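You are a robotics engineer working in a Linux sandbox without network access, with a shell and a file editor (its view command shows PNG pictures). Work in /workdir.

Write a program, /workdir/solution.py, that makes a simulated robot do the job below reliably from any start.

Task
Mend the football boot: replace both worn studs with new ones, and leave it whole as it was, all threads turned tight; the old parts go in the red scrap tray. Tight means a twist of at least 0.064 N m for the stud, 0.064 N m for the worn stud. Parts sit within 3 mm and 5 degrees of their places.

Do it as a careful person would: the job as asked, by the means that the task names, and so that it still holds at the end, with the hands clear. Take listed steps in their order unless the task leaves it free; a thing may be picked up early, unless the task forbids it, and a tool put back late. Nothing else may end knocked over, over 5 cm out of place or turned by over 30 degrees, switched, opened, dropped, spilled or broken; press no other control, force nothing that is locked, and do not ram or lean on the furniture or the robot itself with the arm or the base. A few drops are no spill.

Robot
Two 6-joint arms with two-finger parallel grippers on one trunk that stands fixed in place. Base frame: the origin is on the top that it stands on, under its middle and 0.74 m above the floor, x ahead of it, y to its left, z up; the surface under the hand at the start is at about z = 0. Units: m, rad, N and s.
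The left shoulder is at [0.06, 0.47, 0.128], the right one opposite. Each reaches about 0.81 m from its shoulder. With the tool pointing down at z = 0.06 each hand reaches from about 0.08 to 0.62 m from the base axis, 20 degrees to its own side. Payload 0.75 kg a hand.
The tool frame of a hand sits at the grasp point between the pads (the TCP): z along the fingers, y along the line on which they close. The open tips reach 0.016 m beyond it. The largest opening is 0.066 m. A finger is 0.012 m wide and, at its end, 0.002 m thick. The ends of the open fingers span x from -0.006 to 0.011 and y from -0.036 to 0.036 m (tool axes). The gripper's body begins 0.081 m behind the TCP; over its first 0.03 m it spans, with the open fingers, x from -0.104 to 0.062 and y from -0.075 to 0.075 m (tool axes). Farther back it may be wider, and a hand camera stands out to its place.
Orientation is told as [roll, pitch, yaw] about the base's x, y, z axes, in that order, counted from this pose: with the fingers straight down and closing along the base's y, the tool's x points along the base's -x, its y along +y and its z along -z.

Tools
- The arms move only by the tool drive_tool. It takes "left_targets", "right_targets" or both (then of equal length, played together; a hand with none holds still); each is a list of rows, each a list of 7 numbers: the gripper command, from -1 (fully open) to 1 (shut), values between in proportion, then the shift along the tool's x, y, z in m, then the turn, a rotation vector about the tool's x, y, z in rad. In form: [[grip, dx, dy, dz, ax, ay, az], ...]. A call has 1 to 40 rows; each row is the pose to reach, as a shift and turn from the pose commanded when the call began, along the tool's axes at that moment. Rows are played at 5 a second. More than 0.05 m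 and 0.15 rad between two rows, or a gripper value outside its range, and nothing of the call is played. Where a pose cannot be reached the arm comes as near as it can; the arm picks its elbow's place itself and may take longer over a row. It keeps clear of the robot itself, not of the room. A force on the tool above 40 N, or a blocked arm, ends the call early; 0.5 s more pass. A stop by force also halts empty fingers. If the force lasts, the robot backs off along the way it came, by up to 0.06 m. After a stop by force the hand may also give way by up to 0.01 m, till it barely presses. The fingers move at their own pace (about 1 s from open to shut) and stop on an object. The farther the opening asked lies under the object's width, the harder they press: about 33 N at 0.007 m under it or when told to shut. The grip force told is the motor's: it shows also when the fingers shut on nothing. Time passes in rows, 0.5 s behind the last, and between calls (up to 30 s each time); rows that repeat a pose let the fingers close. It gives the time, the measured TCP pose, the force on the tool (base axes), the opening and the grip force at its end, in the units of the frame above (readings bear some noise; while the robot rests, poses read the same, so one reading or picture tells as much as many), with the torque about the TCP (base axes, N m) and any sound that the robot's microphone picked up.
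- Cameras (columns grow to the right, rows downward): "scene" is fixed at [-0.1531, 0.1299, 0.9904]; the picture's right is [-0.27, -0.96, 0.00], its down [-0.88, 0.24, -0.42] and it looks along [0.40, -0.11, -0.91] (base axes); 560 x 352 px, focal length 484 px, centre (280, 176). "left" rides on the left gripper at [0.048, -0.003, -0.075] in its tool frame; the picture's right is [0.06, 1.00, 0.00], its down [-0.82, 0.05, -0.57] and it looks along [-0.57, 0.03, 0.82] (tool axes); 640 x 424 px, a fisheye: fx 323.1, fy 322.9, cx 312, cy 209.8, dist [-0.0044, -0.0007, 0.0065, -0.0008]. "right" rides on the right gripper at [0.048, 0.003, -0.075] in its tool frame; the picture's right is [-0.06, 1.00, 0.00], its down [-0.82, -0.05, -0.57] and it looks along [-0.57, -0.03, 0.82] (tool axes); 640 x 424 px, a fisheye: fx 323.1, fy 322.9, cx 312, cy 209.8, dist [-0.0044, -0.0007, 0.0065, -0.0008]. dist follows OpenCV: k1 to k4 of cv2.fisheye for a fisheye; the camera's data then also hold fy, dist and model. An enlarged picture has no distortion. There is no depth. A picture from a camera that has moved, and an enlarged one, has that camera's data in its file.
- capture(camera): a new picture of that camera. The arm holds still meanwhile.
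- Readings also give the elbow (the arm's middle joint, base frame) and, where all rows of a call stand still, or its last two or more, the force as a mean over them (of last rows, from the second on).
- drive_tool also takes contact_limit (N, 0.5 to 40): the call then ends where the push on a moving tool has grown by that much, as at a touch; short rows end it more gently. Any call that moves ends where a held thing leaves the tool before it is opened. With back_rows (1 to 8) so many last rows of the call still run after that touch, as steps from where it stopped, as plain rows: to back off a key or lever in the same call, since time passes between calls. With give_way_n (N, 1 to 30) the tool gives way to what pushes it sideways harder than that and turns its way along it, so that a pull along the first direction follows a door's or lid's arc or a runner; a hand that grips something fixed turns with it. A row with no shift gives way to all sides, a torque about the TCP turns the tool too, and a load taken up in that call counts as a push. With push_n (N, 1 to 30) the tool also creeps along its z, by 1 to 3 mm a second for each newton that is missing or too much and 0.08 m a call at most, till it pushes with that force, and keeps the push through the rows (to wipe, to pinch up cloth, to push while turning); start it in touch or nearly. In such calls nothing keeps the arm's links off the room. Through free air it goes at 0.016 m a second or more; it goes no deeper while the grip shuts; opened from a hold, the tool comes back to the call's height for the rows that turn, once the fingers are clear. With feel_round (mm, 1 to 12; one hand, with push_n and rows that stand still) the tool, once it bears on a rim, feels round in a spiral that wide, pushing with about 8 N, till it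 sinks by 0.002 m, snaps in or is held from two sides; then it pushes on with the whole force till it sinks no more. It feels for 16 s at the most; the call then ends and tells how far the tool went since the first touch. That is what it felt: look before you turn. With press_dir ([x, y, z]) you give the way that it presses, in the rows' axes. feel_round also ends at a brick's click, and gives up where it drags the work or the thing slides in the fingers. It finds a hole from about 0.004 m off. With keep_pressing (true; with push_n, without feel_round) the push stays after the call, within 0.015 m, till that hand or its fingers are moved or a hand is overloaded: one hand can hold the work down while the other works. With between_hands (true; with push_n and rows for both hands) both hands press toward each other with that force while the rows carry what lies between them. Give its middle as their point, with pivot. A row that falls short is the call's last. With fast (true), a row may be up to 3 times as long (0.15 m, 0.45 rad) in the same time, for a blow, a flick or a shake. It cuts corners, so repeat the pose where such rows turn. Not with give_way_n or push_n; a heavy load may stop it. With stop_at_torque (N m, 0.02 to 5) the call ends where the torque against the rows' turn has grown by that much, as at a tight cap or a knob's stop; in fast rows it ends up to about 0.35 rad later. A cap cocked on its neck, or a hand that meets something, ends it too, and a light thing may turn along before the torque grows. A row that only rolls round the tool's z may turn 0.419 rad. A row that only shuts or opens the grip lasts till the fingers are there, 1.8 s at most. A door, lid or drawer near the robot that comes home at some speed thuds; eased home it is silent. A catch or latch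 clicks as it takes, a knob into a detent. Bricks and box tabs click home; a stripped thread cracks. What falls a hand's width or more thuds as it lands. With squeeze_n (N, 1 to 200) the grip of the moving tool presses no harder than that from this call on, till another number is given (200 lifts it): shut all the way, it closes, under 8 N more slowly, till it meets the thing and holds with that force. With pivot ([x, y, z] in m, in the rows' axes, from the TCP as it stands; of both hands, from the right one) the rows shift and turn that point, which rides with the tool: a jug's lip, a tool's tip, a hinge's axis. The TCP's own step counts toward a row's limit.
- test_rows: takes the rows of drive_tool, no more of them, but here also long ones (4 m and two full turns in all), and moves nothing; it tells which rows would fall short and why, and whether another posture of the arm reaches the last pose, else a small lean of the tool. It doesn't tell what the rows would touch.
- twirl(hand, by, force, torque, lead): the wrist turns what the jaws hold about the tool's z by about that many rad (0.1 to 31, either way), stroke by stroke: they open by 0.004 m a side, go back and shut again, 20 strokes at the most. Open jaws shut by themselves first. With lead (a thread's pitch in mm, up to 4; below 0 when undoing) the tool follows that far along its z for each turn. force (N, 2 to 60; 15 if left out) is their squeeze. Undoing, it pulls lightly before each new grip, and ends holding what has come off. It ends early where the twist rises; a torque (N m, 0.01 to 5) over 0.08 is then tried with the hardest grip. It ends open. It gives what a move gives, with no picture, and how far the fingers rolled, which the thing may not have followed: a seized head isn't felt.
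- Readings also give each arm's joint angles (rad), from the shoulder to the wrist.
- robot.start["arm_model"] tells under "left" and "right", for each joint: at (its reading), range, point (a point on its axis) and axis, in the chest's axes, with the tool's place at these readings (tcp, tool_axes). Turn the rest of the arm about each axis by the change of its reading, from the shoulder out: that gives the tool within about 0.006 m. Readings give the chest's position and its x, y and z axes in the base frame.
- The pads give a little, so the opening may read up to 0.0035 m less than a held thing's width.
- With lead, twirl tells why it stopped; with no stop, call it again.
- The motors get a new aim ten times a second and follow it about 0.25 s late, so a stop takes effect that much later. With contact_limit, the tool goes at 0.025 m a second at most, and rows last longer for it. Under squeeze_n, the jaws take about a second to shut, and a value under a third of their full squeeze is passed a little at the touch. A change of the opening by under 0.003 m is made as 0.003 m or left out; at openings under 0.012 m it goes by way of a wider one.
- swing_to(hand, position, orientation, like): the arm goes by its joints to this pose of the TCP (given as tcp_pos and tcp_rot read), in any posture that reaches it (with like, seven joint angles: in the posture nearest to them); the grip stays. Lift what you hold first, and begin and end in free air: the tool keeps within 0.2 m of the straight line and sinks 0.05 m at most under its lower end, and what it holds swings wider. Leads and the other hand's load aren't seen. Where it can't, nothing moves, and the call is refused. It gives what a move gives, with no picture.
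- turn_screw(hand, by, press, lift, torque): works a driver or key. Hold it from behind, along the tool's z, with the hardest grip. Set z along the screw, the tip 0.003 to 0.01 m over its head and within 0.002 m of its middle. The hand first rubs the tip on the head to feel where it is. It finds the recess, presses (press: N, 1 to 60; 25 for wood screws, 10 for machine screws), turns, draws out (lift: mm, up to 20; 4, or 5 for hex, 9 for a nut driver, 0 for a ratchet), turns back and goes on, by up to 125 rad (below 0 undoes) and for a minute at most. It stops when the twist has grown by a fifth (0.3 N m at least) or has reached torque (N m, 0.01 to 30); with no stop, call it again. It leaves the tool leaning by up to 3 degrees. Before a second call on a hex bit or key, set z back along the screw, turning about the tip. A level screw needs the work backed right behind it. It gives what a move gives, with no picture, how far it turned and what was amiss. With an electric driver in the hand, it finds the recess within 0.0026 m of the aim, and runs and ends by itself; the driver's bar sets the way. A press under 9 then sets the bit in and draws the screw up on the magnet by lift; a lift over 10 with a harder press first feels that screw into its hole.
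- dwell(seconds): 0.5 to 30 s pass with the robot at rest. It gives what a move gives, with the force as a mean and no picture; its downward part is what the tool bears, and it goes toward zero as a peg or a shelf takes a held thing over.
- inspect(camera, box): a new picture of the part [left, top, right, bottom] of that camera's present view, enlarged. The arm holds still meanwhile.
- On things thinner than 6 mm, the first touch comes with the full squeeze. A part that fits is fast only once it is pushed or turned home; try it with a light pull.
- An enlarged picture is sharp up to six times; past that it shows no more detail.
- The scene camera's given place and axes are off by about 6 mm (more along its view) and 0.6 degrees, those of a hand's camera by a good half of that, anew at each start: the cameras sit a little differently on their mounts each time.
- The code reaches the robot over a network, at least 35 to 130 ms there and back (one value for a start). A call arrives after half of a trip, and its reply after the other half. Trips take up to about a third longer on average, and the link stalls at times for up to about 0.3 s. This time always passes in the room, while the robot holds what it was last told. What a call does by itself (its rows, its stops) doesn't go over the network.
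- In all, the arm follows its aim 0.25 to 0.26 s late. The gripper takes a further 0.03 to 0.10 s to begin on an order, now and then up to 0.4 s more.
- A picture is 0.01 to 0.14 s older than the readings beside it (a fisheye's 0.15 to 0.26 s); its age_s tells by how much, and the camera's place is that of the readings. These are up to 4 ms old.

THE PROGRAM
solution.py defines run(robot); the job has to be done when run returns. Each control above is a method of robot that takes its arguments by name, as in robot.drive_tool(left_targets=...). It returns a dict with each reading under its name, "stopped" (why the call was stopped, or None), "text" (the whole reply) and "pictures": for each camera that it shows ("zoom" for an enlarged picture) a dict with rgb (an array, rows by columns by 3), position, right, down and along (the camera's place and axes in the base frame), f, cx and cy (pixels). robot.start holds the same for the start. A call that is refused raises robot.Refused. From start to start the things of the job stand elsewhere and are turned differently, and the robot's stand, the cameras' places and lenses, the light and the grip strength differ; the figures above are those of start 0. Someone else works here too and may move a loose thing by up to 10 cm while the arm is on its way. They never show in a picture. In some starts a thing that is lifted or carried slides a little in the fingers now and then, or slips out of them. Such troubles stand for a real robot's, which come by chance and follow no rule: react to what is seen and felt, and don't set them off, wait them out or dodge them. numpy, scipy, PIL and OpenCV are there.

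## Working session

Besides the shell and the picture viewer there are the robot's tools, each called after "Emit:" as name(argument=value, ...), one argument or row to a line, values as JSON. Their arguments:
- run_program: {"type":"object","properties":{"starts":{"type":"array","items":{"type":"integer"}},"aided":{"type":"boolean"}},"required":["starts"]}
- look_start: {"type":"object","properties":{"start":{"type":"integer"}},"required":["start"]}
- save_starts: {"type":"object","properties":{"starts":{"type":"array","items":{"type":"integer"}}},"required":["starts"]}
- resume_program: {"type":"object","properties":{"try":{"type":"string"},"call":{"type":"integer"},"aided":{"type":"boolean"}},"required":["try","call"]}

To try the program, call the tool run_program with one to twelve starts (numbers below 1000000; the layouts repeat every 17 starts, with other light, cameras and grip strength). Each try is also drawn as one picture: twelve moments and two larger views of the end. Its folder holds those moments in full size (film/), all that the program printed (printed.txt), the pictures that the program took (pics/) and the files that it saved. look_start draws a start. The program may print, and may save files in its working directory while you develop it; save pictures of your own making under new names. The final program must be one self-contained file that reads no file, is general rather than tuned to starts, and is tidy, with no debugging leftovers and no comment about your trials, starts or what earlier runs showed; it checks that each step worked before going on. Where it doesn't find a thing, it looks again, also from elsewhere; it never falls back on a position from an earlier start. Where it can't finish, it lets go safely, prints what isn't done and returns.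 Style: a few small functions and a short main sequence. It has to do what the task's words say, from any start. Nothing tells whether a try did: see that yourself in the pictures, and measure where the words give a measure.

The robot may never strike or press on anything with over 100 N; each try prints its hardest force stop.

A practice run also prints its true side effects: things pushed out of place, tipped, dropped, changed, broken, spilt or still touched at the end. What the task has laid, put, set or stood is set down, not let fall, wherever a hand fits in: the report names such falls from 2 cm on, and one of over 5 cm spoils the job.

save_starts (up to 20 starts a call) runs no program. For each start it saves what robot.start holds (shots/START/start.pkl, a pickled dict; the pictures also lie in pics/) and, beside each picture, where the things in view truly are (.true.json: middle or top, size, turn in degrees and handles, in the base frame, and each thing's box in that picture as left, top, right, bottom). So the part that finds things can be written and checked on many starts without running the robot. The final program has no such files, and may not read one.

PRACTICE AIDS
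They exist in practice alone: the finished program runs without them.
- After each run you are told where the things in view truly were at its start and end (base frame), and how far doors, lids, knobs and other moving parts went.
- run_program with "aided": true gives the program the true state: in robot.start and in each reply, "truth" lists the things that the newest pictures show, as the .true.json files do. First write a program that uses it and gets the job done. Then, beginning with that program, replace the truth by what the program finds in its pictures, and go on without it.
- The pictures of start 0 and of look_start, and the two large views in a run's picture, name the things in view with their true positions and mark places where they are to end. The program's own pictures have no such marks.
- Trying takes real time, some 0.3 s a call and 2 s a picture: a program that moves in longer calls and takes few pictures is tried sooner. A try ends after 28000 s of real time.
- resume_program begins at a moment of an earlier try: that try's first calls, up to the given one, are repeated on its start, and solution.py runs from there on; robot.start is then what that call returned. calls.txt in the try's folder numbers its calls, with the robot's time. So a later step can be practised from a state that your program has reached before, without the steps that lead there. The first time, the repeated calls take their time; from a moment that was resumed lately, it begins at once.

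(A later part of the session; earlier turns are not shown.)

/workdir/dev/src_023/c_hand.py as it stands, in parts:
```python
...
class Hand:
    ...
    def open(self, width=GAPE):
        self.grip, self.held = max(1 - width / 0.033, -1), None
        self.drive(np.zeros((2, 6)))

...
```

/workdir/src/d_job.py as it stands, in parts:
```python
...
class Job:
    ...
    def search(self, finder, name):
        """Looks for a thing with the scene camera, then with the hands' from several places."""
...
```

```bash
cd /workdir && show(){ n=$(grep -n "$2" runs/023_start$1/log.txt | head -1 | cut -d: -f1); sed -n "$((n-$3)),$((n+$4))p" runs/023_start$1/log.txt | cut -c1-215; }; echo 9; show 9 "left the tool" 12 32; echo 16; show 16 "left the tool" 8 8; echo 19; show 19 "left the tool" 8 12
```

```text
9
[297 #207]    level l n82 b2 slant[-0.8  0.6] rise-1.7 -> [253.1 -22.5] -88.7 | tool in it [ 97.4 -23.5 204.8] ax[30.1 -6.2] yaw-13.3
[299 #209]    seated h4.6 off[0. 0.] spin-13.1 q0.86 raw [-0.3  0.1  0.4] ax[-2.1 -0.4] yaw-0.0 [('w', ([ 237., -117.,  157.]), 137.0, 0)]
[304 #211]    settle 2 its err [0.7 0.2 1.4] [ 0.1 -0.3  0.1] F[-2.4, 4.9, -1.3] slack12.7 tilt30
[305 #213]    level l n76 b2 slant[-0.8  0.6] rise-1.5 -> [253.1 -22.1] -88.7 | tool in it [ 98.6 -20.9 192. ] ax[27.9 -6.8] yaw-13.2
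[309 #217]    settle 4 its err [-0.  -0.9 -1.2] [-1.2 -0.7  0.3] F[-1.7, 4.5, -0.3] slack19.2 tilt30
[310 #219]    level l n77 b2 slant[-0.8  0.7] rise-1.4 -> [253.3 -21.8] -88.7 | tool in it [ 97.7 -20.1 179.5] ax[26.8 -7.2] yaw-13.3
[315 #223]    settle 4 its err [0.2 0.1 1.4] [ 0.1 -0.   0.2] F[3.0, -6.5, 0.8] slack20.7 tilt30
[316 #224]    shut 12.2 [1.2, -4.0, 0.2]
[318 #225]    picked, lifted [-4.3  3.6  2.8] op 12.2
[319 #227]    level l n62 b2 slant[-0.7  0.9] rise-4.0 -> [249.6 -19.2] -89.0 | tool in it [ 96.7 -20.3 173.8] ax[26.7 -6.5] yaw-13.3
[319 #227] == done unseat f[256 -15  75]-91/1 s[ 207 -206   37]-88/0 s[ 275 -115  157]-91/1 s[229   2 155]-91/1 s[ 208 -256   37]-88/0 s[232  52 155]-91/1 s[286  51 155]-91/1 w[ 233 -114  159]137/1 w[285   1 154]-91
[319 #227] == begin discard
[321 #228]    !! drive_tool stopped in row 3 (left hand): the held thing left the tool; the commanded pose is now the  ['stopped in row 3 (left hand): the held thing left the tool; the commanded pose is now the meas
[321 #228] ?? TROUBLE ('the left hand was stopped on its way',) f[257 -15  74]-91/0 s[ 207 -206   37]-88/0 s[ 276 -117  154]-91/0 s[229   0 154]-91/0 s[ 208 -256   37]-88/0 s[232  50 154]-91/0 s[286  49 154]-91/0 w[
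[323 #230]    released at [ 231.9 -115.9  256.5] ax[ -5.3 -30.1] yaw-102.0 F[0.6, -0.8, 1.2] stud lean 3
[330 #235]    level l n318 b6 slant[1.1 1.1] rise-1.1 -> [254.2 -21.3] -89.6 | tool in it [  1.2 -14.4 276.4] ax[10.3  2.9] yaw90.2
[330 #235]    sockets nwnnnn
[330 #235] == begin loosen
[339 #239]    level r n309 b6 slant[-1.4 -3.4] rise-0.1 -> [255.4 -19. ] -93.2 | tool in it [ 32.5  -0.5 282.3] ax[2.  3.7] yaw93.6
[339 #239]    sockets nwwnnn
[345 #244]    level r n81 b3 slant[-10.6  -4.7] rise-2.8 -> [259.8 -29.6] -94.9 | tool in it [ 92.3 -23.8 211.9] ax[8.9 2. ] yaw121.8
[347 #246] ?  stud fit failed, share 0.29 reach 0.0025 n3
[351 #248] ?  stud fit failed, share 0.27 reach 0.0055 n3
[357 #250] ?  stud fit failed, share 0.30 reach 0.0085 n3
[357 #250] ?? TROUBLE ("the stud doesn't show clearly",) f[257 -15  74]-91/0 s[ 207 -206   37]-88/0 s[ 276 -117  154]-91/0 s[229   0 154]-91/0 s[ 208 -256   37]-88/0 s[232  50 154]-91/0 s[286  49 154]-91/0 w[ 234 -1
[367 #256]    withdrew [ 0.1 -0.5 36. ]
[375 #260]    level l n323 b6 slant[1.1 0.8] rise-1.3 -> [254.6 -21.6] -89.7 | tool in it [  4.2  -8.7 275.7] ax[11.7  4. ] yaw84.2
[375 #260]    sockets nwwnnn
[375 #260] == begin loosen
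[384 #264]    level r n303 b6 slant[-1.4 -3.4] rise-0.0 -> [255.7 -18.8] -93.2 | tool in it [ 36.9   5.  282. ] ax[2.2 3.7] yaw93.3
[384 #264]    sockets nwwnnn
[389 #269]    level r n96 b3 slant[-1.1 -4.6] rise-2.1 -> [259.6 -18.2] -94.8 | tool in it [102.3 -21.1 211.9] ax[-0.4  0.8] yaw121.9
[391 #271]    seated h4.8 off[0. 0.] spin107.8 q0.82 raw [ 0.2  0.1 -0.6] ax[-1.3 -0.3] yaw0.0 [('w', ([ 234., -116.,  157.]), 137.0, 0)]
[395 #274]    level r n161 b4 slant[-1.6 -3.9] rise-1.5 -> [259.  -18.9] -94.9 | tool in it [101.3 -20.4 203.8] ax[-0.4 -0.4] yaw108.4
[397 #276]    seated h5.2 off[0. 0.] spin107.7 q0.79 raw [ 0.1  0.1 -0.3] ax[-0.4 -0. ] yaw-0.0 [('w', ([ 234., -116.,  157.]), 137.0, 0)]
[400 #277]    settle 1 its err [-0.3 -0.6  0.7] [-0.5  0.3  0.6] F[-0.2, 0.5, 1.7] slack93.6 tilt0
[402 #279]    level r n148 b4 slant[-1.6 -3.9] rise-1.3 -> [259.3 -18.9] -95.1 | tool in it [100.6 -20.8 191. ] ax[-0.5  0.2] yaw107.4
[403 #280]    settle 1 its err [ 0.8 -0.9 -0.4] [-0.9  0.2 -0.1] F[1.0, 0.2, 1.3] slack101.0 tilt0
[404 #282]    level r n118 b3 slant[-1.5 -3.9] rise-1.4 -> [259.5 -19.3] -95.2 | tool in it [100.5 -21.8 176.5] ax[-0.7  0.3] yaw108.0
[412 #287]    stroke 5 calls f12 op12.5/12.5 twist -0.01/0.01 F[0.6, 0.7, 2.0]/[-1.8, -0.2, 4.7] end err [-1.   1.1  1.3] 
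[413 #289]    level r n128 b3 slant[-1.5 -3.9] rise-1.5 -> [259.7 -19.1] -95.4 | tool in it [102.3 -19.9 172.2] ax[-0.8  0.3] yaw108.2
[415 #291]    seated h5.0 off[-0.3  0.4] spin106.9 q0.89 raw [ 0.1  0.  -0.1] ax[-0.5 -0. ] yaw-0.0 [('w', ([ 234., -116.,  157.]), -104.0, 0)]
[426 #297]    stroke 6 calls f12 op12.5/12.5 twist 0.01/0.04 F[0.4, -1.7, 1.7]/[-2.4, -3.6, 0.0] end err [ 0.9 -1.5 -3.2] 
[427 #299]    level r n125 b4 slant[-1.5 -3.9] rise-1.4 -> [259.6 -19.2] -95.3 | tool in it [ 99.1 -21.6 176.9] ax[-1.1  0.2] yaw107.1
[429 #301]    seated h5.4 off[0. 0.] spin106.0 q0.89 raw [ 0.3  0.2 -0.6] ax[-0.5 -0. ] yaw-0.0 [('w', ([ 234., -116.,  157.]), 15.0, 0)]
16
[1180 #810]    picked, lifted [-1.7 -1.   8.5] op 12.2
[1180 #810] == done fetch f[370  49  74]-66/0 s[392 -52 154]-37/0 s[431 -35 154]-66/0 s[338  51 154]-66/0 s[ 300 -237   45]-76/1 s[320  97 154]-66/0 s[369 120 154]-66/0 w[306 323  13]98/34 w[322 356  13]99/34 s[ 294
[1180 #810] == begin insert
[1187 #814]    level r n280 b6 slant[-3.5 -3.7] rise-5.3 -> [369.8  48.3] -67.5 | tool in it [ 53.4 -35.6 290. ] ax[-9.4 14.7] yaw91.6
[1187 #814]    sockets nn.nnn
[1189 #816]    held [11.7  0.1 25.1] ax[-27.9   0.1] yaw0.2 op12.0 q0.91 in boot [ 49.  -40.3 263.2] ax[ 8.6 14.1] yaw91.3 [('s', ([355., -13., 269.]), -152.0, 17)]
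[1195 #820]    level r n100 b3 slant[-3.7 -3.9] rise-6.1 -> [367.5  49.1] -68.3 | tool in it [-13.2  28.  211.1] ax[-13.7  23.9] yaw120.8
[1197 #822]    held [11.3  0.4 25.2] ax[-27.9   0.1] yaw0.1 op12.0 q0.91 in boot [-14.5  29.8 183.7] ax[-0.8  0. ] yaw120.7 [('s', ([391.,  74., 190.]), -125.0, 1)]
[1203 #824]    !! drive_tool stopped in row 4 (right hand): the held thing left the tool; the commanded pose is now the ['stopped in row 4 (right hand): the held thing left the tool; the commanded pose is now the me
[1203 #824] ?? TROUBLE ('the right hand met something',) f[370  49  74]-66/0 s[392 -52 154]-37/0 s[431 -35 154]-66/0 s[338  51 154]-66/0 s[389  74 159]-129/0 s[320  97 154]-66/0 s[369 120 154]-66/0 w[306 323  13]98/
[1208 #828]    released at [385.6  72.5 200.8] ax[16.6 22. ] yaw52.0 F[-1.4, -2.2, -1.2] stud lean 1
[1210 #830]    withdrew [ 0.4  1.  18.1]
[1213 #833]    level r n274 b6 slant[-3.6 -3.6] rise-4.1 -> [369.8  48.3] -67.7 | tool in it [ 52.9 -37.9 280.3] ax[-5.4 16.4] yaw91.1
[1213 #833]    sockets nnnnnn
[1213 #833] == begin tighten
[1223 #837]    level l n340 b6 slant[-0.5  3.1] rise0.0 -> [371.5  42.9] -65.5 | tool in it [ -7.   -8.  281.3] ax[10.9 -0.2] yaw87.9
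[1223 #837]    sockets nnnnnn
19
[1087 #742]    level r n147 b3 slant[0.1 1.6] rise2.8 -> [202.8   6. ] -62.1 | tool in it [-14.5  29.  213.4] ax[-1.1  1.4] yaw150.0
[1089 #744]    held [ 0.2 -0.3 20.1] ax[-0.5 -0.5] yaw0.2 op12.2 q0.93 in boot [-14.7  29.2 192.9] ax[ 0.9 -0.7] yaw149.9 [('s', ([225.,  27., 198.]), -31.0, 0)]
[1094 #745]    settle 1 its err [-0.7 -1.3  0.3] [ 0.9 -0.2 -0.1] F[-0.1, -1.0, 0.8] slack13.6 tilt1
[1095 #747]    level r n131 b3 slant[0.1 1.6] rise2.8 -> [202.8   5.2] -62.0 | tool in it [-16.9  29.4 186.4] ax[ 0.6 -0. ] yaw150.2
[1109 #760]    settle 13 its err [-0.3 -1.  -2. ] [-1.2  0.4  0.3] F[-2.0, -3.7, 20.3] slack17.9 tilt1
[1110 #762]    level r n127 b3 slant[0.  1.7] rise2.5 -> [203.4   5.1] -62.0 | tool in it [-16.2  27.6 180.8] ax[-1.2  1.7] yaw149.8
[1111 #764]    held [ 2.  -0.4 27.5] ax[-1.3 -0.5] yaw1.5 op10.4 q0.88 in boot [-14.9  27.8 153.2] ax[ 0.3 -0.6] yaw148.4 [('s', ([223.,  26., 159.]), -32.0, 0)]
[1121 #769]    settle 5 its err [ 0.2 -0.7  1.1] [ 0.5 -0.2 -0.1] F[-3.5, -7.3, -4.6] slack16.8 tilt1
[1124 #771]    !! drive_tool stopped in row 2 (right hand): the held thing left the tool; the commanded pose is now the ['stopped in row 2 (right hand): the held thing left the tool; the commanded pose is now the me
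[1124 #771]    lower 2 its err [ 1.1 -1.4 -6.6] F[-1.1, -4.1, -1.1]
[1124 #773]    level r n129 b3 slant[0.  1.7] rise2.5 -> [202.9   5.4] -62.0 | tool in it [-17.9  28.1 186.3] ax[-0.9  1. ] yaw151.6
[1126 #775] ?  stud fit failed, share 0.50 reach 0.0040 n17
[1130 #777] ?  stud fit failed, share 0.50 reach 0.0070 n17
[1135 #779] ?  stud fit failed, share 0.54 reach 0.0100 n17
[1135 #779] ?? TROUBLE ("the stud doesn't show clearly",) f[206  -1  74]-61/0 s[223  26 159]-31/0 s[274 -79 154]-61/0 s[174  -2 154]-61/0 s[237 -99 154]-17/0 s[152  43 154]-61/0 s[199  69 154]-61/0 w[251 219  13]-15
[1145 #783]    released at [219.7  34.8 187. ] ax[0.6 1.4] yaw89.6 F[-0.3, -0.5, -0.8] stud lean 0
[1147 #785]    withdrew [-0.7 -1.7 33.5]
[1152 #789]    level r n332 b6 slant[-0.5  1.7] rise2.3 -> [203.8   6.6] -62.4 | tool in it [ 28.5   2.1 280.3] ax[ 0.3 -2.2] yaw90.7
[1152 #789]    sockets nnnnnn
[1152 #789] == begin tighten
[1161 #793]    level l n355 b6 slant[-1.2  3.5] rise3.9 -> [206.6  -7.1] -62.0 | tool in it [  1.5   5.8 285.8] ax[ 5.6 -3.8] yaw89.7
```

```bash
cd /workdir && grep -n "^ *80[0-9]\|^ *79[89]\|^ *81[0-1]" runs/023_start14/calls.txt | cut -c1-200; ls runs/023_start14 runs/023_start14/film; ls runs/023_start14/pics | awk -F_ '$1>900 && $1<1000' | grep png | tr '\n' ' '
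```

```text
798:798 1170.9 s dwell
799:799 1171.0 s capture
800:800 1172.1 s drive_tool
801:801 1174.2 s drive_tool
802:802 1176.2 s drive_tool
803:803 1177.5 s drive_tool
804:804 1179.5 s drive_tool
805:805 1181.7 s drive_tool
806:806 1183.6 s drive_tool
807:807 1184.8 s drive_tool
808:808 1186.8 s drive_tool
809:809 1189.1 s drive_tool
810:810 1190.2 s dwell
811:811 1191.6 s drive_tool
runs/023_start14:
calls.txt
film
film.png
keep.pkl
log.txt
pics
printed.txt
solution.py

runs/023_start14/film:
00_0s.png
01_69s.png
02_119s.png
03_236s.png
04_359s.png
05_581s.png
06_718s.png
07_968s.png
08_1163s.png
09_1366s.png
10_1443s.png
11_1553s.png
903_right.png 907_left.png 911_right.png 917_left.png 922_right.png 931_right.png 933_scene.png 937_right.png 940_scene.png 943_left.png 947_right.png 951_left.png 955_right.png 959_left.png 963_right.png 969_left.png 974_right.png 982_right.png 985_scene.png 989_right.png 992_scene.png 995_left.png 999_right.png 
```

```bash
cd /workdir && cat > dev/seq.py <<'E'
import sys,re,glob
for f in sorted(glob.glob(f'/workdir/runs/{sys.argv[1]}_*/log.txt')):
    cur=None
    for l in open(f):
        m=re.search(r'== (begin|done) (\w+)',l)
        if m and m[1]=='begin' and m[2] in('loosen','tighten','unseat'):
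            if cur: print(cur)
            cur=f.split('/')[-2][9:].rjust(3)+' '+m[2][:3]+':'; n=0; yaw=None
        elif cur and 'TROUBLE' in l: cur+=' TROUBLE'; 
        elif cur and ' stroke ' in l: n+=1; cur+='!'*('STOP' in l)
        elif cur and ' seated ' in l:
            h=re.search(r'seated h(\S+) off\[\s*(\S+)\s+(\S+?)\s*\]',l); t=re.search(r"\]\), (\S+), (\d+)\)",l)
            off='' if float(h[2])==0==float(h[3]) else '*'
            dy=''
            if t:
                if yaw is not None and n: dy='(%d)'%((float(t[1])-yaw+180)%360-180)
                yaw=float(t[1])
            cur+=f" {str(n)+'>' if n else ''}{h[1]}{off}{dy}"; n=0
        elif cur and 'picked' in l: cur+=' '+l.split('picked,')[1].strip()
        elif cur and m and m[1]=='done' and (m[2]!='loosen'): print(cur); cur=None
E
python3 dev/seq.py 023 | cut -c1-200
```

```text
 11 loo: 0.6 0.4 3>0.9(-1) 3>1.8(0) 3>2.4(-1) 3>3.3(-2) 1>3.6(120) 1>3.9(120) 1>4.2(119) 1>4.6(120) 1>4.7(119) 1>5.0*(120) 1>4.2(119) 1>5.0*(119)
 11 uns: 4.5 4.4 lifted [-0.3 -0.1 10.8] op 12.0
 11 tig: 4.7 5.6 3>4.0(1) 3>3.5(1) 3>2.7(0) 3>1.7(0) 3>1.0(0)! 3>0.7(42)! 1>0.4(-1)
 11 loo: 0.5 0.6 3>1.1(-1) 3>1.8(-1) 3>2.8(-1) 3>3.5(-1) 1>3.8(120) 1>4.0(120) 1>4.3(118) 1>4.5(120) 1>4.8(119) 1>5.5(119) 1>5.3(119)
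 11 uns: 5.0* 4.4 lifted [-0.1 -0.9 14.5] op 12.0
 11 tig: 5.2 5.2 3>4.6(0) 3>3.4(0) 3>2.8(0) 3>2.0(0) 3>1.2(0) 3>0.4(1)! 1>0.3(-15)! 1>0.3(0)
 13 loo: 0.3 0.7 3>1.1(-3) 3>1.7(-1) 3>2.7(-1) 3>3.4(-1) 1>3.6(120) 1>4.0(119) 1>4.2(119) 1>4.4(119) 1>4.7(119) 1>4.9(120) 1>5.0*(120) 1>5.1(120)
 13 uns: 5.2 5.1 lifted [-0.3  0.9  7.4] op 12.3
 13 tig: 4.8 4.5 3>4.1(0) 3>3.2(2) 3>2.5(0) 3>1.6(1) 3>0.9(0)! 3>0.3(41)! 1>0.3(-1)
 13 loo: 0.4 0.1 3>0.7(0) 3>1.7(-2) 3>2.5(-1) 3>3.2(-1) 3>4.1(-2) 1>4.3(119) 1>4.7(120) 1>5.0(120) 1>5.0*(119) 1>5.1(121) 1>5.4(119)
 13 uns: 5.0* 5.0* lifted [ 1.5  0.6 11.3] op 12.3
 13 tig: 5.1 5.0 3>4.4(1) 3>3.2(1) 3>2.7(0) 3>1.7(2) 3>1.0(1)! 3>0.3(41)! 1>0.3(-3)
 14 loo: 0.8 0.6 3>1.3(0) 3>1.9(-1) 3>3.0(-1) 3>3.5(-1) 1>3.9(119) 1>4.2(119) 1>4.5(120) 1>4.7(119) 1>5.0(120) 1>5.0*(119) 1>4.7(121)
 14 uns: 5.0* 5.0* lifted [0.  0.2 9.6] op 12.0
 14 tig: 4.4 4.8 3>4.0(2) 3>3.0(0) 3>2.2(1) 3>1.4(1) 3>0.6(0)! 3>0.0(40)! 1>-0.0(0)
 14 loo: -0.9 0.1 3>1.2(0) 3>1.8(-1) 3>2.5(-1) 3>3.5(-2) 1>3.7(119) 1>3.8(119) 1>4.3(120) 1>4.3(119) 1>4.9(120) 1>4.6(119) 1>4.7(119) 1>5.0*(121) 1>5.0*(119)
 14 uns: 5.0* 5.0* lifted [-0.  -0.2 10.2] op 12.0
 15 loo: 0.8 0.3 3>0.8(-1) 3>1.6(0) 3>2.3(0) 3>3.3(-1) 1>3.5(119) 1>3.7(120) 1>4.0(119) 1>4.3(120) 1>4.4(120) 1>4.0(120) 1>5.1(120) 1>4.9(121) 1>4.8(119)
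 15 uns: 4.1 5.0* lifted [-0.5  1.5 10.8] op 12.2
 15 tig: 4.4 4.7 3>3.9(0) 3>3.0(1) 3>2.2(1) 3>1.4(1) 3>0.4(1)! 3>0.2(40)! 1>0.4(0)
 15 loo: 0.0 -0.0 3>1.0(0) 3>1.9(-1) 3>2.9(0) 3>3.3(-1) 1>3.8(119) 1>4.2(120) 1>4.3(119) 1>4.7(120) 1>4.9(119) 1>5.9(120) 1>5.6(120) 1>5.9(120)
 15 uns: 5.4 5.5 lifted [-1.1  0.6 11.9] op 12.1
 15 tig: 4.8 5.0 3>4.3(1) 3>3.4(1) 3>2.8(1) 3>1.9(1) 3>1.2(1) 3>0.4(2)! 1>0.3(-17)! 1>0.3(-6)
 16 loo: 0.9 0.5 3>1.0(-1) 3>1.9(-1) 3>2.6(-1) 3>3.6(-1) 1>3.7(119) 1>4.0(119) 1>4.2(120) 1>4.4(119) 1>4.8(119) 1>5.0*(120) 1>5.0*(120)
 16 uns: 5.0* 5.0* lifted [-2.2 -1.2 14.4] op 12.1
 16 tig: 5.0 4.6 3>3.8(1) 3>4.2(1) 3>2.3(1) 3>1.6(1) 3>0.9(1)! 3>0.2(22)! 1>0.3(1)
 16 loo: 0.1 0.2 3>1.0(1) 3>1.9(-1) 3>2.7(0) 3>3.5(-1) 1>4.0(119) 1>3.9(120) 1>4.4(119) 1>4.5(120) 1>4.9(120) 1>5.9(120) 1>5.3(121)
 16 uns: 4.6 4.8 lifted [ 0.3  0.5 16.8] op 12.1
 16 tig: 5.1 4.6 3>3.9(2) 3>3.5(1) 3>2.5(2) 3>1.5(2) 3>0.8(1)! 3>0.3(36)! 1>0.2(0)
 19 loo: 0.5 0.3 3>1.2(-1) 3>2.1(0) 3>2.6(-1) 3>3.5(-1) 1>3.7(120) 1>4.3(119) 1>4.5(119) 1>4.6(119) 1>4.6(118) 1>5.0*(120) 1>5.0*(119) 1>5.3(119)
 19 uns: 5.1 5.1 lifted [-1.   0.2  7.2] op 12.2
 19 tig: 4.8 4.9 3>4.2(2) 3>3.3(2) 3>2.5(3) 3>1.6(3) 3>1.0(2)! 3>0.2(32)! 1>0.1(0)
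 19 loo: 0.3 0.2 3>0.9(0) 3>1.8(-1) 3>2.6(-1) 3>3.3(-1) 3>4.4(0) 1>4.3(119) 1>5.0(121) 1>4.8(120) 1>5.0*(120) 1>5.0*(119) 1>5.0*(120)
 19 uns: 5.1 4.8 lifted [ 0.2 -0.1  9.3] op 12.2
 19 tig: 5.1 4.9 3>4.0(1) 3>3.1(2) 3>2.4(0) 3>1.7(1) 3>0.7(0)! 3>0.1(45)! 1>0.1(-2)
 24 loo: 0.5 0.5 3>1.2(-1) 3>2.1(0) 3>2.7(0) 3>3.6(0) 1>4.0(120) 1>4.3(120) 1>4.5(120) 1>4.6(119) 1>4.9(120) 1>5.0*(120) 1>5.2(121)
 24 uns: 5.0* 5.0* lifted [ 0.5 -0.7 13.4] op 12.3
 24 tig: 4.4 4.9 3>4.3(2) 3>3.4(3) 3>2.6(3) 3>2.0(1) 3>1.2(2) 3>0.1(2)! 1>0.2(-21)! 1>0.3(-6)! 1>0.3(0)
 24 loo: 0.2 0.4 3>0.9(-1) 3>1.8(0) 3>2.6(0) 3>3.6(-1) 1>3.8(120) 1>3.9(120) 1>4.2(120) 1>4.5(119) 1>4.9(119) 1>4.7(120) 1>5.7(120)
 24 uns: 5.0 5.6 lifted [ 0.4 -0.8 10.2] op 12.3
 24 tig: 4.8 4.9 3>4.0(3) 3>3.2(2) 3>2.6(1) 3>1.8(2) 3>0.9(1)! 3>0.3(37)! 1>0.3(-2)
 27 loo: 0.2 0.1 3>0.7(-1) 3>1.6(-1) 3>2.1(-1) 3>3.2(-2) 3>3.7(0) 1>3.9(119) 1>4.5(119) 1>5.0(119) 1>4.7(120) 1>5.0(120) 1>5.3(119) 1>5.0(120)
 27 uns: 5.0* 5.0 lifted [ 0.2  0.3 13.3] op 12.0
 27 tig: 5.5 4.9 3>4.1(1) 3>3.5(0) 3>2.6(1) 3>2.1(0) 3>1.1(0)! 3>0.3(41)! 1>0.4(-1)
 27 loo: 0.2 0.2 3>1.0(-1) 3>1.9(-2) 3>2.6(-1) 3>3.4(-1) 1>3.6(118) 1>3.9(120) 1>4.3(119) 1>4.6(120) 1>4.9(119) 1>5.0(119) 1>4.7(119) 1>5.0*(119)
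 27 uns: 4.6 5.0* lifted [-0.1 -0.8 11.6] op 12.0
 27 tig: 4.9 4.8 3>4.1(1) 3>3.5(1) 3>2.7(0) 3>1.9(1) 3>1.1(1)! 3>0.5(25)! 1>0.1(-1)
  3 loo: 0.4 0.5 3>1.0(0) 3>1.9(0) 3>2.6(-1) 3>3.7(-2) 1>3.8(121) 1>4.0(119) 1>4.2(119) 1>4.6(120) 1>4.7(119) 1>5.0*(120) 1>5.0*(122) 1>5.2(120)
  3 uns: 4.5 4.6 lifted [ 0.2 -0.3  9.8] op 12.2
  3 tig: 4.7 4.8 3>3.8(0) 3>3.1(0) 3>2.2(1) 3>1.6(0) 3>0.8(1)! 3>0.1(43)! 1>0.1(-2)
  3 loo: 0.3 0.1 3>1.1(-2) 3>1.6(-1) 3>2.5(-1) 3>3.5(-2) 1>3.8(119) 1>4.1(119) 1>4.3(120) 1>4.6(119) 1>4.8(119) 1>5.2(120) 1>5.5(119) 1>5.0(120)
  3 uns: 5.0* 5.0* lifted [-0.2 -0.6  9.4] op 12.2
  3 tig: 4.9 5.1 3>4.1(0) 3>3.1(1) 3>2.5(0) 3>1.7(1) 3>0.9(0)! 3>0.3(42)! 1>0.3(-1)
  6 loo: 0.5 0.3 3>1.1(-2) 3>2.0(-1) 3>2.7(0) 3>3.4(-1) 1>3.6(118) 1>4.0(119) 1>4.1(119) 1>4.5(120) 1>4.7(119) 1>4.2(121) 1>4.4(119) 1>4.4(121)
  6 uns: 4.9 4.9 lifted [-0.1  0.1 13. ] op 12.2
  6 tig: 4.9 4.7 3>4.0(2) 3>3.2(1) 3>2.5(1) 3>1.5(1) 3>0.7(2)! 3>0.0(39)! 1>0.3(0)
  6 loo: 0.1 0.3 3>1.0(-1) 3>1.9(-1) 3>2.7(-1) 3>3.4(-1) 1>3.6(119) 1>4.1(119) 1>4.3(119) 1>4.5(120) 1>4.8(119) 1>5.3(120) 1>4.9(120) 1>5.3(119)
  6 uns: 5.0* 5.0* lifted [-0.9 -0.3  9.1] op 12.2
  6 tig: 4.8 4.9 3>4.1(1) 3>3.4(1) 3>2.5(1) 3>2.0(1) 3>1.0(1)! 3>0.3(37)! 1>0.0(0)
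  8 loo: 0.4 0.4 3>1.1(-1) 3>1.9(0) 3>3.1(-1) 3>3.6(-1) 1>4.1(120) 1>4.4(119) 1>4.6(120) 1>5.0(120) 1>5.1(119) 1>5.0*(120) 1>5.0*(120)
  8 uns: 5.8 5.7 lifted [-0.   0.8 10.6] op 12.2
  8 tig: 4.6 4.8 3>3.9(1) 3>3.1(1) 3>2.4(1) 3>1.7(1) 3>0.8(0)! 3>0.2(40)! 1>0.4(0)
  8 loo: -0.1 0.0 3>0.7(0) 3>1.7(0) 3>2.4(-1) 3>3.4(-2) 1>3.6(120) 1>4.0(119) 1>4.0(119) 1>4.3(120) 1>4.6(120) 1>5.4(119) 1>5.0(121) 1>5.2(120)
  8 uns: 5.8 5.6 lifted [-0.1  0.4  8.6] op 12.2
  8 tig: 5.1 4.8 3>4.1(1) 3>3.6(1) 3>2.6(0) 3>2.0(1) 3>0.9(2)! 3>0.4(22)! 1>0.3(0)
  9 loo: 0.6 1.2 3>1.5(-121) 3>2.2(-1) 3>2.9(-2) 3>3.8(-2) 1>4.2(119) 1>4.4(119) 1>4.6(118) 1>4.9(119) 1>5.2(119) 1>5.2(119)
  9 uns: 4.6 4.6 lifted [-4.3  3.6  2.8] op 12.2
  9 loo: TROUBLE
  9 loo: 4.8 5.2 1>5.0*(119) 1>5.4(119) 1>4.8(119) 1>5.0*(119) 1>4.8(119) 1>5.0*(120)
  9 uns: 5.0 5.1 lifted [0.5 0.4 8.2] op 12.2
  9 tig: 4.7 4.9 3>4.1(1) 3>3.3(0) 3>2.7(0) 3>1.7(0) 3>1.0(0)! 3>0.3(42)! 1>0.2(0)
  9 loo: 0.5 0.6 3>1.2(-2) 3>2.1(-1) 3>2.7(-1) 3>3.6(-1) 1>3.9(119) 1>4.1(119) 1>4.3(119) 1>4.6(118) 1>4.9(120) 1>5.5(119) 1>4.7(118)
  9 uns: 5.5 4.7 lifted [-0.7  0.9 14. ] op 12.2
  9 tig: 5.1 4.8 3>3.8(0) 3>2.9(0) 3>2.3(0) 3>1.4(0) 3>0.7(0)! 3>-0.0(44)! 1>0.2(-1)
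```

```bash
cd /workdir && for s in 14 16; do echo == $s; n=$(grep -n "TROUBLE" runs/018_start$s/log.txt | head -1 | cut -d: -f1); sed -n "$((n-14)),$((n+3))p" runs/018_start$s/log.txt | cut -c1-330; done; sed -n '/begin loosen/,/begin unseat/p' runs/023_start9/log.txt | head -16 | cut -c1-200
```

```text
== 14
[883 #697]    stroke 4 calls f12 op12.5/12.5 twist 0.02/0.01 F[1.1, -1.4, -0.5]/[2.4, -1.8, 0.5] end err [0.3 0.1 0.8] 
[891 #702]    stroke 5 calls f12 op12.5/12.5 twist -0.01/-0.01 F[0.2, -1.5, 0.3]/[1.8, -1.7, -0.1] end err [ 0.8  0.1 -2.9] 
[892 #704]    level l n215 b5 d[ 0. -0.] slant[-0.2  1.1] rise-1.4 -> [261.8  30.6] -139.3 | tool in it [-14.3  27.9 175. ] ax[ 0.1 -0. ] yaw-3.2
[894 #706]    seated h4.1 spin-3.9 q0.93 raw [-0.2  0.   0.4] ax[-0.2  0. ] yaw0.0 [('w', ([292.,  20., 156.]), -144.0, 0)]
[903 #712]    stroke 6 calls f12 op12.5/12.5 twist 0.05/0.02 F[2.3, -4.2, 0.2]/[3.4, -5.6, 0.1] end err [-0.8 -1.1  0.5] 
[916 #722]    stroke 10 calls f12 op12.5/12.5 twist -0.01/0.03 F[-0.6, 1.0, 1.8]/[-1.0, 2.0, 3.7] end err [-0.9 -0.  -0.3] 
[923 #726]    stroke 4 calls f12 op12.5/12.5 twist -0.00/0.04 F[0.0, 1.3, 0.7]/[-0.2, 2.1, 1.1] end err [-1.   0.4 -0.5] 
[924 #728]    level l n218 b5 d[ 0. -0.] slant[-0.2  1.1] rise-1.4 -> [261.7  30.4] -139.3 | tool in it [-15.7  28.8 173.5] ax[-0.3  0.1] yaw-3.7
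[926 #730]    seated h5.0 spin-5.2 q0.93 raw [-0.1  0.5  0.2] ax[-0.2 -0. ] yaw-0.0 [('w', ([292.,  20., 157.]), -146.0, 0)]
[939 #740]    stroke 10 calls f12 op12.5/12.5 twist 0.01/-0.01 F[0.5, -1.1, 0.5]/[3.0, -3.9, 1.4] end err [-1.3  0.3  0. ] 
[952 #750]    stroke 10 calls f12 op12.5/12.5 twist -0.01/0.01 F[1.1, -2.4, -0.2]/[1.1, -1.5, -0.1] end err [-1.3 -0.9 -0. ] 
[962 #757]    stroke 7 calls f12 op12.5/12.5 twist 0.01/-0.01 F[1.4, -2.0, 0.0]/[0.2, 0.0, -0.9] end err [ 1.7  1.1 -2.4] 
[963 #759]    level l n206 b5 d[-0. -0.] slant[-0.2  1.1] rise-1.2 -> [262.   30.7] -139.2 | tool in it [-12.3  27.7 176.2] ax[0.2 0.3] yaw-5.0
[964 #761]    stud fit failed, share 0.15
[964 #761] ?? TROUBLE ('no stud shows in the socket',) [('f', ([263.,  33.,  74.]), -140.0, 0), ('w', ([150., 234.,  13.]), -140.0, 34), ('w', ([287.,  21., 157.]), -146.0, 0), ('s', ([ 182., -195.,   15.]), -106.0, 0), ('r', ([153., 250.,  13.]), -106.0, 0)]
[971 #766] == begin loosen
[976 #770]    find_boot [262.  32.   0.] ax[0. 0.] yaw-138.0
[976 #770]    level l n315 b6 d[0.1 0.4] slant[0.2 1. ] rise-1.6 -> [262.6  31.6] -138.8 | tool in it [ 28.9  -4.5 274.1] ax[0.3 1.4] yaw89.3
== 16
[93 #75]    stroke 5 calls f25 op12.0/12.1 twist -0.01/0.04 F[-2.2, -1.9, -0.5]/[-1.0, -2.0, 2.2] end err [ 0.9 -0.4  1.1] 
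[106 #85]    stroke 10 calls f25 op12.0/12.0 twist 0.01/0.03 F[1.8, 2.7, 8.9]/[-1.2, 0.4, 9.7] end err [1.8 0.2 2.4] 
[107 #87]    level r n67 b2 d[ 0.  -0.1] slant[-3.3 -3.3] rise-4.4 -> [374.3  54.1] -68.1 | tool in it [100.4 -22.4 168.1] ax[ 0.2 -0. ] yaw120.3
[108 #89]    seated h1.6 spin119.3 q0.90 raw [ 0.2  0.  -0.4] ax[-0.9  0.2] yaw0.0 [('w', ([394., -48., 154.]), -66.0, 0)]
[122 #99]    stroke 10 calls f12 op12.4/12.4 twist 0.04/0.00 F[-0.5, -0.2, -0.6]/[1.0, 1.8, 5.7] end err [ 2.  -0.4 -6.5] 
[131 #105]    stroke 6 calls f12 op12.4/12.4 twist 0.01/0.02 F[1.7, 3.0, 4.4]/[-1.8, -2.4, 1.3] end err [0.  1.4 7.6] 
[144 #114]    stroke 9 calls f12 op12.4/12.4 twist -0.04/0.03 F[0.0, -0.8, 1.2]/[-4.5, -6.0, -0.6] end err [ 0.2 -0.4 -6.6] 
[145 #116]    level r n73 b2 d[-0. -0.] slant[-3.3 -3.3] rise-4.5 -> [374.5  54. ] -68.0 | tool in it [100.3 -21.2 177. ] ax[0.2 0.5] yaw119.8
[146 #118]    seated h2.4 spin118.4 q0.88 raw [ 0.2  0.  -0.4] ax[-0.8  0.3] yaw-0.0 [('w', ([394., -48., 155.]), -67.0, 0)]
[160 #128]    stroke 10 calls f12 op12.4/12.4 twist 0.01/-0.01 F[1.9, 3.4, -0.3]/[0.1, 0.1, 0.8] end err [ 2.3  1.6 -3.3] 
[173 #138]    stroke 10 calls f12 op12.4/12.4 twist 0.02/0.06 F[-0.9, -0.5, 0.4]/[-3.0, -3.0, -0.8] end err [-1.3  0.5 -4.7] 
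[186 #148]    stroke 10 calls f12 op12.4/12.4 twist -0.00/0.05 F[-2.3, -2.3, -1.6]/[1.7, 1.4, 5.6] end err [ 0.4 -0.3  3.3] 
[188 #150]    level r n76 b2 d[ 0.  -0.1] slant[-3.3 -3.3] rise-4.6 -> [374.3  54.1] -68.0 | tool in it [100.7 -21.  168.2] ax[ 0.2 -0.2] yaw118.5
[189 #152]    seated h3.1 spin117.7 q0.91 raw [ 0.2  0.1 -0.3] ax[-0.9  0.3] yaw-0.0 [('w', ([394., -48., 156.]), -67.0, 0)]
[198 #159] ?? TROUBLE ('the right hand shut on nothing',) [('f', ([371.,  52.,  74.]), -65.0, 0), ('w', ([394., -48., 156.]), -67.0, 0), ('w', ([390.,  77., 152.]), -65.0, 0), ('s', ([ 294., -211.,   15.]), -76.0, 0), ('r', ([315., 336.,  13.]), -110.0, 0)]
[205 #164] == begin loosen
[209 #168]    find_boot [366.  52.   0.] ax[0. 0.] yaw-67.5
[209 #168]    level r n277 b6 d[ 0.4 -0.3] slant[-3.7 -3.8] rise-5.6 -> [370.7  51.3] -67.0 | tool in it [ 54.5 -33.2 283.5] ax[-10.   15.8] yaw90.9
[22 #21] == begin loosen
[31 #25]    level r n312 b6 slant[-1.4 -3.4] rise-0.1 -> [257.8 -20.1] -92.1 | tool in it [ 31.5   1.9 290.1] ax[2.1 4.5] yaw93.1
[31 #25]    sockets nwwnnn
[37 #30]    level r n102 b3 slant[-1.4 -4.4] rise-1.8 -> [260.8 -19. ] -93.9 | tool in it [103.1 -20.6 212.1] ax[0.1 0.8] yaw121.8
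[39 #32]    seated h0.6 off[0. 0.] spin120.0 q0.80 raw [ 0.2  0.  -0.6] ax[-1.  0.] yaw-0.0 [('w', ([ 237., -117.,  152.]), -90.0, 0)]
[44 #35]    level r n83 b2 slant[-5.8 -3.2] rise-1.1 -> [260.5 -23.4] -94.2 | tool in it [ 96.9 -20.9 197.6] ax[ 3.7 -0.1] yaw120.7
[46 #37]    seated h1.2 off[0. 0.] spin120.0 q0.82 raw [ 0.3  0.4 -0.6] ax[1.9 3.5] yaw0.0 [('w', ([ 237., -117.,  152.]), -90.0, 0)]
[51 #38]    settle 1 its err [-0.8 -0.8  0.3] [0.  0.1 0.8] F[1.9, 2.5, 0.5] slack108.7 tilt0
[52 #40]    level r n68 b2 slant[-5.8 -3.3] rise-1.0 -> [261.5 -22.4] -94.3 | tool in it [101.4 -21.1 187.4] ax[-0.   0.1] yaw119.3
[56 #43]    settle 3 its err [-0.3 -0.4  1. ] [ 0.1 -0.1 -0. ] F[-1.2, -3.0, -0.9] slack115.6 tilt0
[57 #45]    level r n62 b2 slant[-5.7 -3.3] rise-1.3 -> [261.2 -21.4] -94.2 | tool in it [101.4 -20.3 171.6] ax[ 0.  -0.1] yaw119.9
[65 #49]    stroke 4 calls f12 op12.5/12.5 twist 0.00/-0.02 F[-1.0, -1.2, -0.7]/[-1.5, -2.2, 1.0] end err [-0.9  0.8 -1.8] 
[74 #55]    stroke 6 calls f12 op12.5/12.5 twist -0.04/0.00 F[1.0, 1.3, 1.8]/[-0.4, -1.1, 4.9] end err [1.2 0.1 2. ] 
[84 #61]    stroke 6 calls f12 op12.5/12.5 twist -0.01/0.06 F[-0.7, -0.8, -0.3]/[-3.1, -3.7, 1.8] end err [-0.9 -1.4 -3.2] 
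[85 #63]    level r n62 b2 slant[-5.7 -3.3] rise-1.1 -> [261.4 -21.2] -94.3 | tool in it [ 99.7 -20.1 173.7] ax[-0.1  0. ] yaw120.5
[86 #65]    seated h1.5 off[0. 0.] spin119.1 q0.84 raw [ 0.1  0.4 -0.2] ax[1.9 3.4] yaw0.0 [('w', ([ 237., -117.,  153.]), 149.0, 0)]
```

```bash
cd /workdir && cat > solution.py <<'E'
import numpy as np
def show(tag, r):
    t=[(x['name'],x['centre'],x['yaw'],x['tilt']) for x in r.get('truth') or [] if x['name']=='stud' and 'centre' in x and abs(x['centre'][0]-0.295)<0.025 and abs(x['centre'][1]-0.04)<0.05]
    print(tag, r.get('t'), r.get('left_tcp_pos'), r.get('left_tcp_rot'), r.get('left_opening'), r.get('left_force'), r.get('stopped'), t)
def run(robot):
    show('start', robot.start)
    show('zoom', robot.inspect(camera='left', box=[232,90,392,250]))
    g=1-0.028/0.033
    show('open', robot.drive_tool(left_targets=[[g,0,0,0,0,0,0]]*2))
    show('zoom', robot.inspect(camera='left', box=[232,90,392,250]))
    show('back', robot.drive_tool(left_targets=[[g,0,0,0,0,0,-2.094*min(k/6,1)] for k in range(1,8)]))
    show('zoom', robot.inspect(camera='left', box=[232,90,392,250]))
    show('shut', robot.drive_tool(left_targets=[[1,0,0,0,0,0,0]]*2, squeeze_n=12))
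    show('zoom', robot.inspect(camera='left', box=[232,90,392,250]))
E
```

```text
(no output)
```

Emit:
resume_program(
  try="023_start14",
  call=806,
  aided=true,
)

```text
start 14: the program ran to its end; ended at 1190 s after 7 calls; force stops 0; side effects: none; picture: runs/024_start14/film.png
truly, at the start (base frame, m): football boot middle [0.263, 0.032, 0.074], turned -141.0 degrees; stud middle [0.19, -0.166, 0.037], turned -106.0 degrees; stud middle [0.198, -0.048, 0.154], turned -141.0 degrees; stud middle [0.256, 0.063, 0.154], turned -141.0 degrees; stud middle [0.176, -0.214, 0.037], turned -106.0 degrees; stud middle [0.296, 0.094, 0.154], turned -141.0 degrees; stud middle [0.331, 0.052, 0.154], turned -141.0 degrees; worn stud middle [0.171, -0.016, 0.152], turned -141.0 degrees; worn stud middle [0.292, 0.02, 0.152], turned -141.0 degrees; red scrap tray top [0.153, 0.25, 0.004], turned -106.0 degrees; stud block middle [0.183, -0.19, 0.015], turned -106.0 degrees; red scrap tray middle [0.153, 0.25, 0.013], turned -106.0 degrees
truly, at the end (base frame, m): football boot middle [0.263, 0.033, 0.074], turned -140.0 degrees; stud middle [0.171, -0.015, 0.154], turned -127.0 degrees; stud middle [0.198, -0.048, 0.154], turned -140.0 degrees; stud middle [0.256, 0.064, 0.154], turned -140.0 degrees; stud middle [0.298, 0.048, 0.15], turned -35.0 degrees; stud middle [0.296, 0.094, 0.154], turned -140.0 degrees; stud middle [0.33, 0.052, 0.154], turned -140.0 degrees; worn stud middle [0.15, 0.235, 0.013], turned -11.0 degrees; worn stud middle [0.16, 0.268, 0.013], turned -139.0 degrees; red scrap tray top [0.153, 0.25, 0.004], turned -106.0 degrees; stud block middle [0.182, -0.194, 0.015], turned -106.0 degrees; red scrap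 tray middle [0.153, 0.25, 0.013], turned -106.0 degrees
start 1183.6 [0.2925, 0.0178, 0.1782] [0.028, 0.002, -1.897] 0.0125 [2.2, -3.3, 0.6] None [('stud', [0.292, 0.019, 0.161], 10.0, 1)]
zoom None None None None None None [('stud', [0.292, 0.019, 0.161], 10.0, 1)]
open 1184.9 [0.2927, 0.0182, 0.1773] [0.03, 0.002, -1.897] 0.0285 [1.6, -2.8, 0.7] None [('stud', [0.298, 0.048, 0.15], -35.0, 105)]
zoom None None None None None None [('stud', [0.298, 0.048, 0.15], -35.0, 105)]
back 1187.1 [0.2922, 0.0188, 0.1753] [-0.009, -0.026, 0.192] 0.0285 [2.6, -2.1, 0.5] None [('stud', [0.298, 0.048, 0.15], -35.0, 105)]
zoom None None None None None None [('stud', [0.298, 0.048, 0.15], -35.0, 105)]
shut 1189.8 [0.2918, 0.0196, 0.1781] [-0.006, -0.024, 0.192] 0.0 [-0.6, -0.4, -0.8] None [('stud', [0.298, 0.048, 0.15], -35.0, 105)]
zoom None None None None None None [('stud', [0.298, 0.048, 0.15], -35.0, 105)]
```

```bash
cd /workdir; cat > dev/x6.py <<'E'
import numpy as np
G=1-0.028/0.033
def show(tag, r):
    t=[(x['centre'],x['yaw'],x['tilt']) for x in r.get('truth') or [] if x['name'] in('stud','football boot') and 'centre' in x and (x['name']!='stud' or abs(x['centre'][0]-0.295)<0.025 and abs(x['centre'][1]-0.03)<0.04)]
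    print(tag, r.get('t'), r.get('left_tcp_pos'), r.get('left_opening'), r.get('left_force'), str(r.get('stopped'))[:40], t)
def roll(robot, a, dz=0, g=1, **k):
    n=int(abs(a)/0.4)+1
    show(f'roll{a}/{dz}', robot.drive_tool(left_targets=[[g,0,0,dz*min(i,1),0,0,a*min(i/n,1)] for i in range(1,n+2)], **k))
def lift(robot, d, g=1):
    show(f'lift{d}', robot.drive_tool(left_targets=[[g,0,0,-d,0,0,0]]*3))
E
cat dev/x6.py > solution.py; cat >> solution.py <<'E'
def run(robot):
    show('start', robot.start)
    for _ in range(4): lift(robot, 0.003)
E
```

```text
(no output)
```

Emit:
resume_program(
  try="023_start14",
  call=801,
  aided=true,
)

```text
start 14: the program ran to its end; ended at 1179 s after 4 calls; force stops 0; side effects: fb stud3 is still touched; picture: runs/025_start14/film.png
truly, at the start (base frame, m): football boot middle [0.263, 0.032, 0.074], turned -141.0 degrees; stud middle [0.19, -0.166, 0.037], turned -106.0 degrees; stud middle [0.198, -0.048, 0.154], turned -141.0 degrees; stud middle [0.256, 0.063, 0.154], turned -141.0 degrees; stud middle [0.176, -0.214, 0.037], turned -106.0 degrees; stud middle [0.296, 0.094, 0.154], turned -141.0 degrees; stud middle [0.331, 0.052, 0.154], turned -141.0 degrees; worn stud middle [0.171, -0.016, 0.152], turned -141.0 degrees; worn stud middle [0.292, 0.02, 0.152], turned -141.0 degrees; red scrap tray top [0.153, 0.25, 0.004], turned -106.0 degrees; stud block middle [0.183, -0.19, 0.015], turned -106.0 degrees; red scrap tray middle [0.153, 0.25, 0.013], turned -106.0 degrees
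truly, at the end (base frame, m): football boot middle [0.262, 0.033, 0.074], turned -140.0 degrees; stud middle [0.171, -0.015, 0.154], turned -127.0 degrees; stud middle [0.198, -0.048, 0.154], turned -140.0 degrees; stud middle [0.256, 0.064, 0.154], turned -140.0 degrees; stud middle [0.291, 0.022, 0.17], turned -110.0 degrees; stud middle [0.296, 0.094, 0.154], turned -140.0 degrees; stud middle [0.33, 0.053, 0.154], turned -140.0 degrees; worn stud middle [0.15, 0.235, 0.013], turned -11.0 degrees; worn stud middle [0.16, 0.268, 0.013], turned -139.0 degrees; red scrap tray top [0.153, 0.25, 0.004], turned -106.0 degrees; stud block middle [0.182, -0.194, 0.015], turned -106.0 degrees; red scrap tray middle [0.153, 0.25, 0.013], turned -106.0 degrees
start 1174.2 [0.293, 0.0192, 0.1745] 0.0125 [1.9, -2.4, -0.2] None [([0.262, 0.033, 0.074], -140.0, 0), ([0.292, 0.021, 0.159], -110.0, 0)]
lift0.003 1175.4 [0.2928, 0.0195, 0.1749] 0.0125 [1.0, 0.3, -1.0] None [([0.262, 0.033, 0.074], -140.0, 0), ([0.292, 0.021, 0.159], -110.0, 0)]
lift0.003 1176.6 [0.2924, 0.02, 0.1789] 0.0125 [-0.5, 0.8, -1.8] None [([0.262, 0.033, 0.074], -140.0, 0), ([0.291, 0.021, 0.164], -110.0, 0)]
lift0.003 1177.8 [0.2921, 0.02, 0.1817] 0.0125 [-0.1, 0.7, -1.6] None [([0.262, 0.033, 0.074], -140.0, 0), ([0.291, 0.021, 0.166], -110.0, 0)]
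lift0.003 1178.9 [0.2922, 0.02, 0.1855] 0.0125 [-0.2, 0.4, -1.7] None [([0.262, 0.033, 0.074], -140.0, 0), ([0.291, 0.022, 0.17], -110.0, 0)]
```

```bash
cd /workdir && cat dev/x6.py > solution.py; cat >> solution.py <<'E'
def run(robot):
    show('start', robot.start)
    roll(robot, 2.094)
    for _ in range(3): lift(robot, 0.003)
E
```

```text
(no output)
```

Emit:
resume_program(
  try="023_start14",
  call=801,
  aided=true,
)

```text
start 14: the program ran to its end; ended at 1180 s after 4 calls; force stops 0; side effects: fb stud3 is still touched; picture: runs/026_start14/film.png
truly, at the start (base frame, m): football boot middle [0.263, 0.032, 0.074], turned -141.0 degrees; stud middle [0.19, -0.166, 0.037], turned -106.0 degrees; stud middle [0.198, -0.048, 0.154], turned -141.0 degrees; stud middle [0.256, 0.063, 0.154], turned -141.0 degrees; stud middle [0.176, -0.214, 0.037], turned -106.0 degrees; stud middle [0.296, 0.094, 0.154], turned -141.0 degrees; stud middle [0.331, 0.052, 0.154], turned -141.0 degrees; worn stud middle [0.171, -0.016, 0.152], turned -141.0 degrees; worn stud middle [0.292, 0.02, 0.152], turned -141.0 degrees; red scrap tray top [0.153, 0.25, 0.004], turned -106.0 degrees; stud block middle [0.183, -0.19, 0.015], turned -106.0 degrees; red scrap tray middle [0.153, 0.25, 0.013], turned -106.0 degrees
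truly, at the end (base frame, m): football boot middle [0.262, 0.033, 0.074], turned -140.0 degrees; stud middle [0.171, -0.015, 0.154], turned -127.0 degrees; stud middle [0.198, -0.048, 0.154], turned -140.0 degrees; stud middle [0.256, 0.064, 0.154], turned -140.0 degrees; stud middle [0.292, 0.022, 0.168], turned 130.0 degrees; stud middle [0.296, 0.094, 0.154], turned -140.0 degrees; stud middle [0.33, 0.053, 0.154], turned -140.0 degrees; worn stud middle [0.15, 0.235, 0.013], turned -11.0 degrees; worn stud middle [0.16, 0.268, 0.013], turned -139.0 degrees; red scrap tray top [0.153, 0.25, 0.004], turned -106.0 degrees; stud block middle [0.182, -0.194, 0.015], turned -106.0 degrees; red scrap tray middle [0.153, 0.25, 0.013], turned -106.0 degrees
start 1174.2 [0.293, 0.0192, 0.1745] 0.0125 [1.9, -2.4, -0.2] None [([0.262, 0.033, 0.074], -140.0, 0), ([0.292, 0.021, 0.159], -110.0, 0)]
roll2.094/0 1176.2 [0.2929, 0.0187, 0.1764] 0.0125 [1.3, -2.9, 0.5] None [([0.262, 0.033, 0.074], -140.0, 0), ([0.293, 0.021, 0.161], 130.0, 0)]
lift0.003 1177.5 [0.2923, 0.0198, 0.1769] 0.0125 [-0.3, 0.4, -1.3] None [([0.262, 0.033, 0.074], -140.0, 0), ([0.292, 0.022, 0.162], 130.0, 0)]
lift0.003 1178.7 [0.2919, 0.0199, 0.1785] 0.0125 [0.0, 0.4, -1.6] None [([0.262, 0.033, 0.074], -140.0, 0), ([0.292, 0.022, 0.163], 130.0, 0)]
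lift0.003 1179.8 [0.2923, 0.0194, 0.1836] 0.0125 [-0.4, 0.4, -1.5] None [([0.262, 0.033, 0.074], -140.0, 0), ([0.292, 0.022, 0.168], 130.0, 0)]
```

```bash
cd /workdir && cat dev/x6.py > solution.py; cat >> solution.py <<'E'
def run(robot):
    show('start', robot.start)
    roll(robot, 2.094, push_n=2)
    for _ in range(4): lift(robot, 0.003)
E
```

```text
(no output)
```

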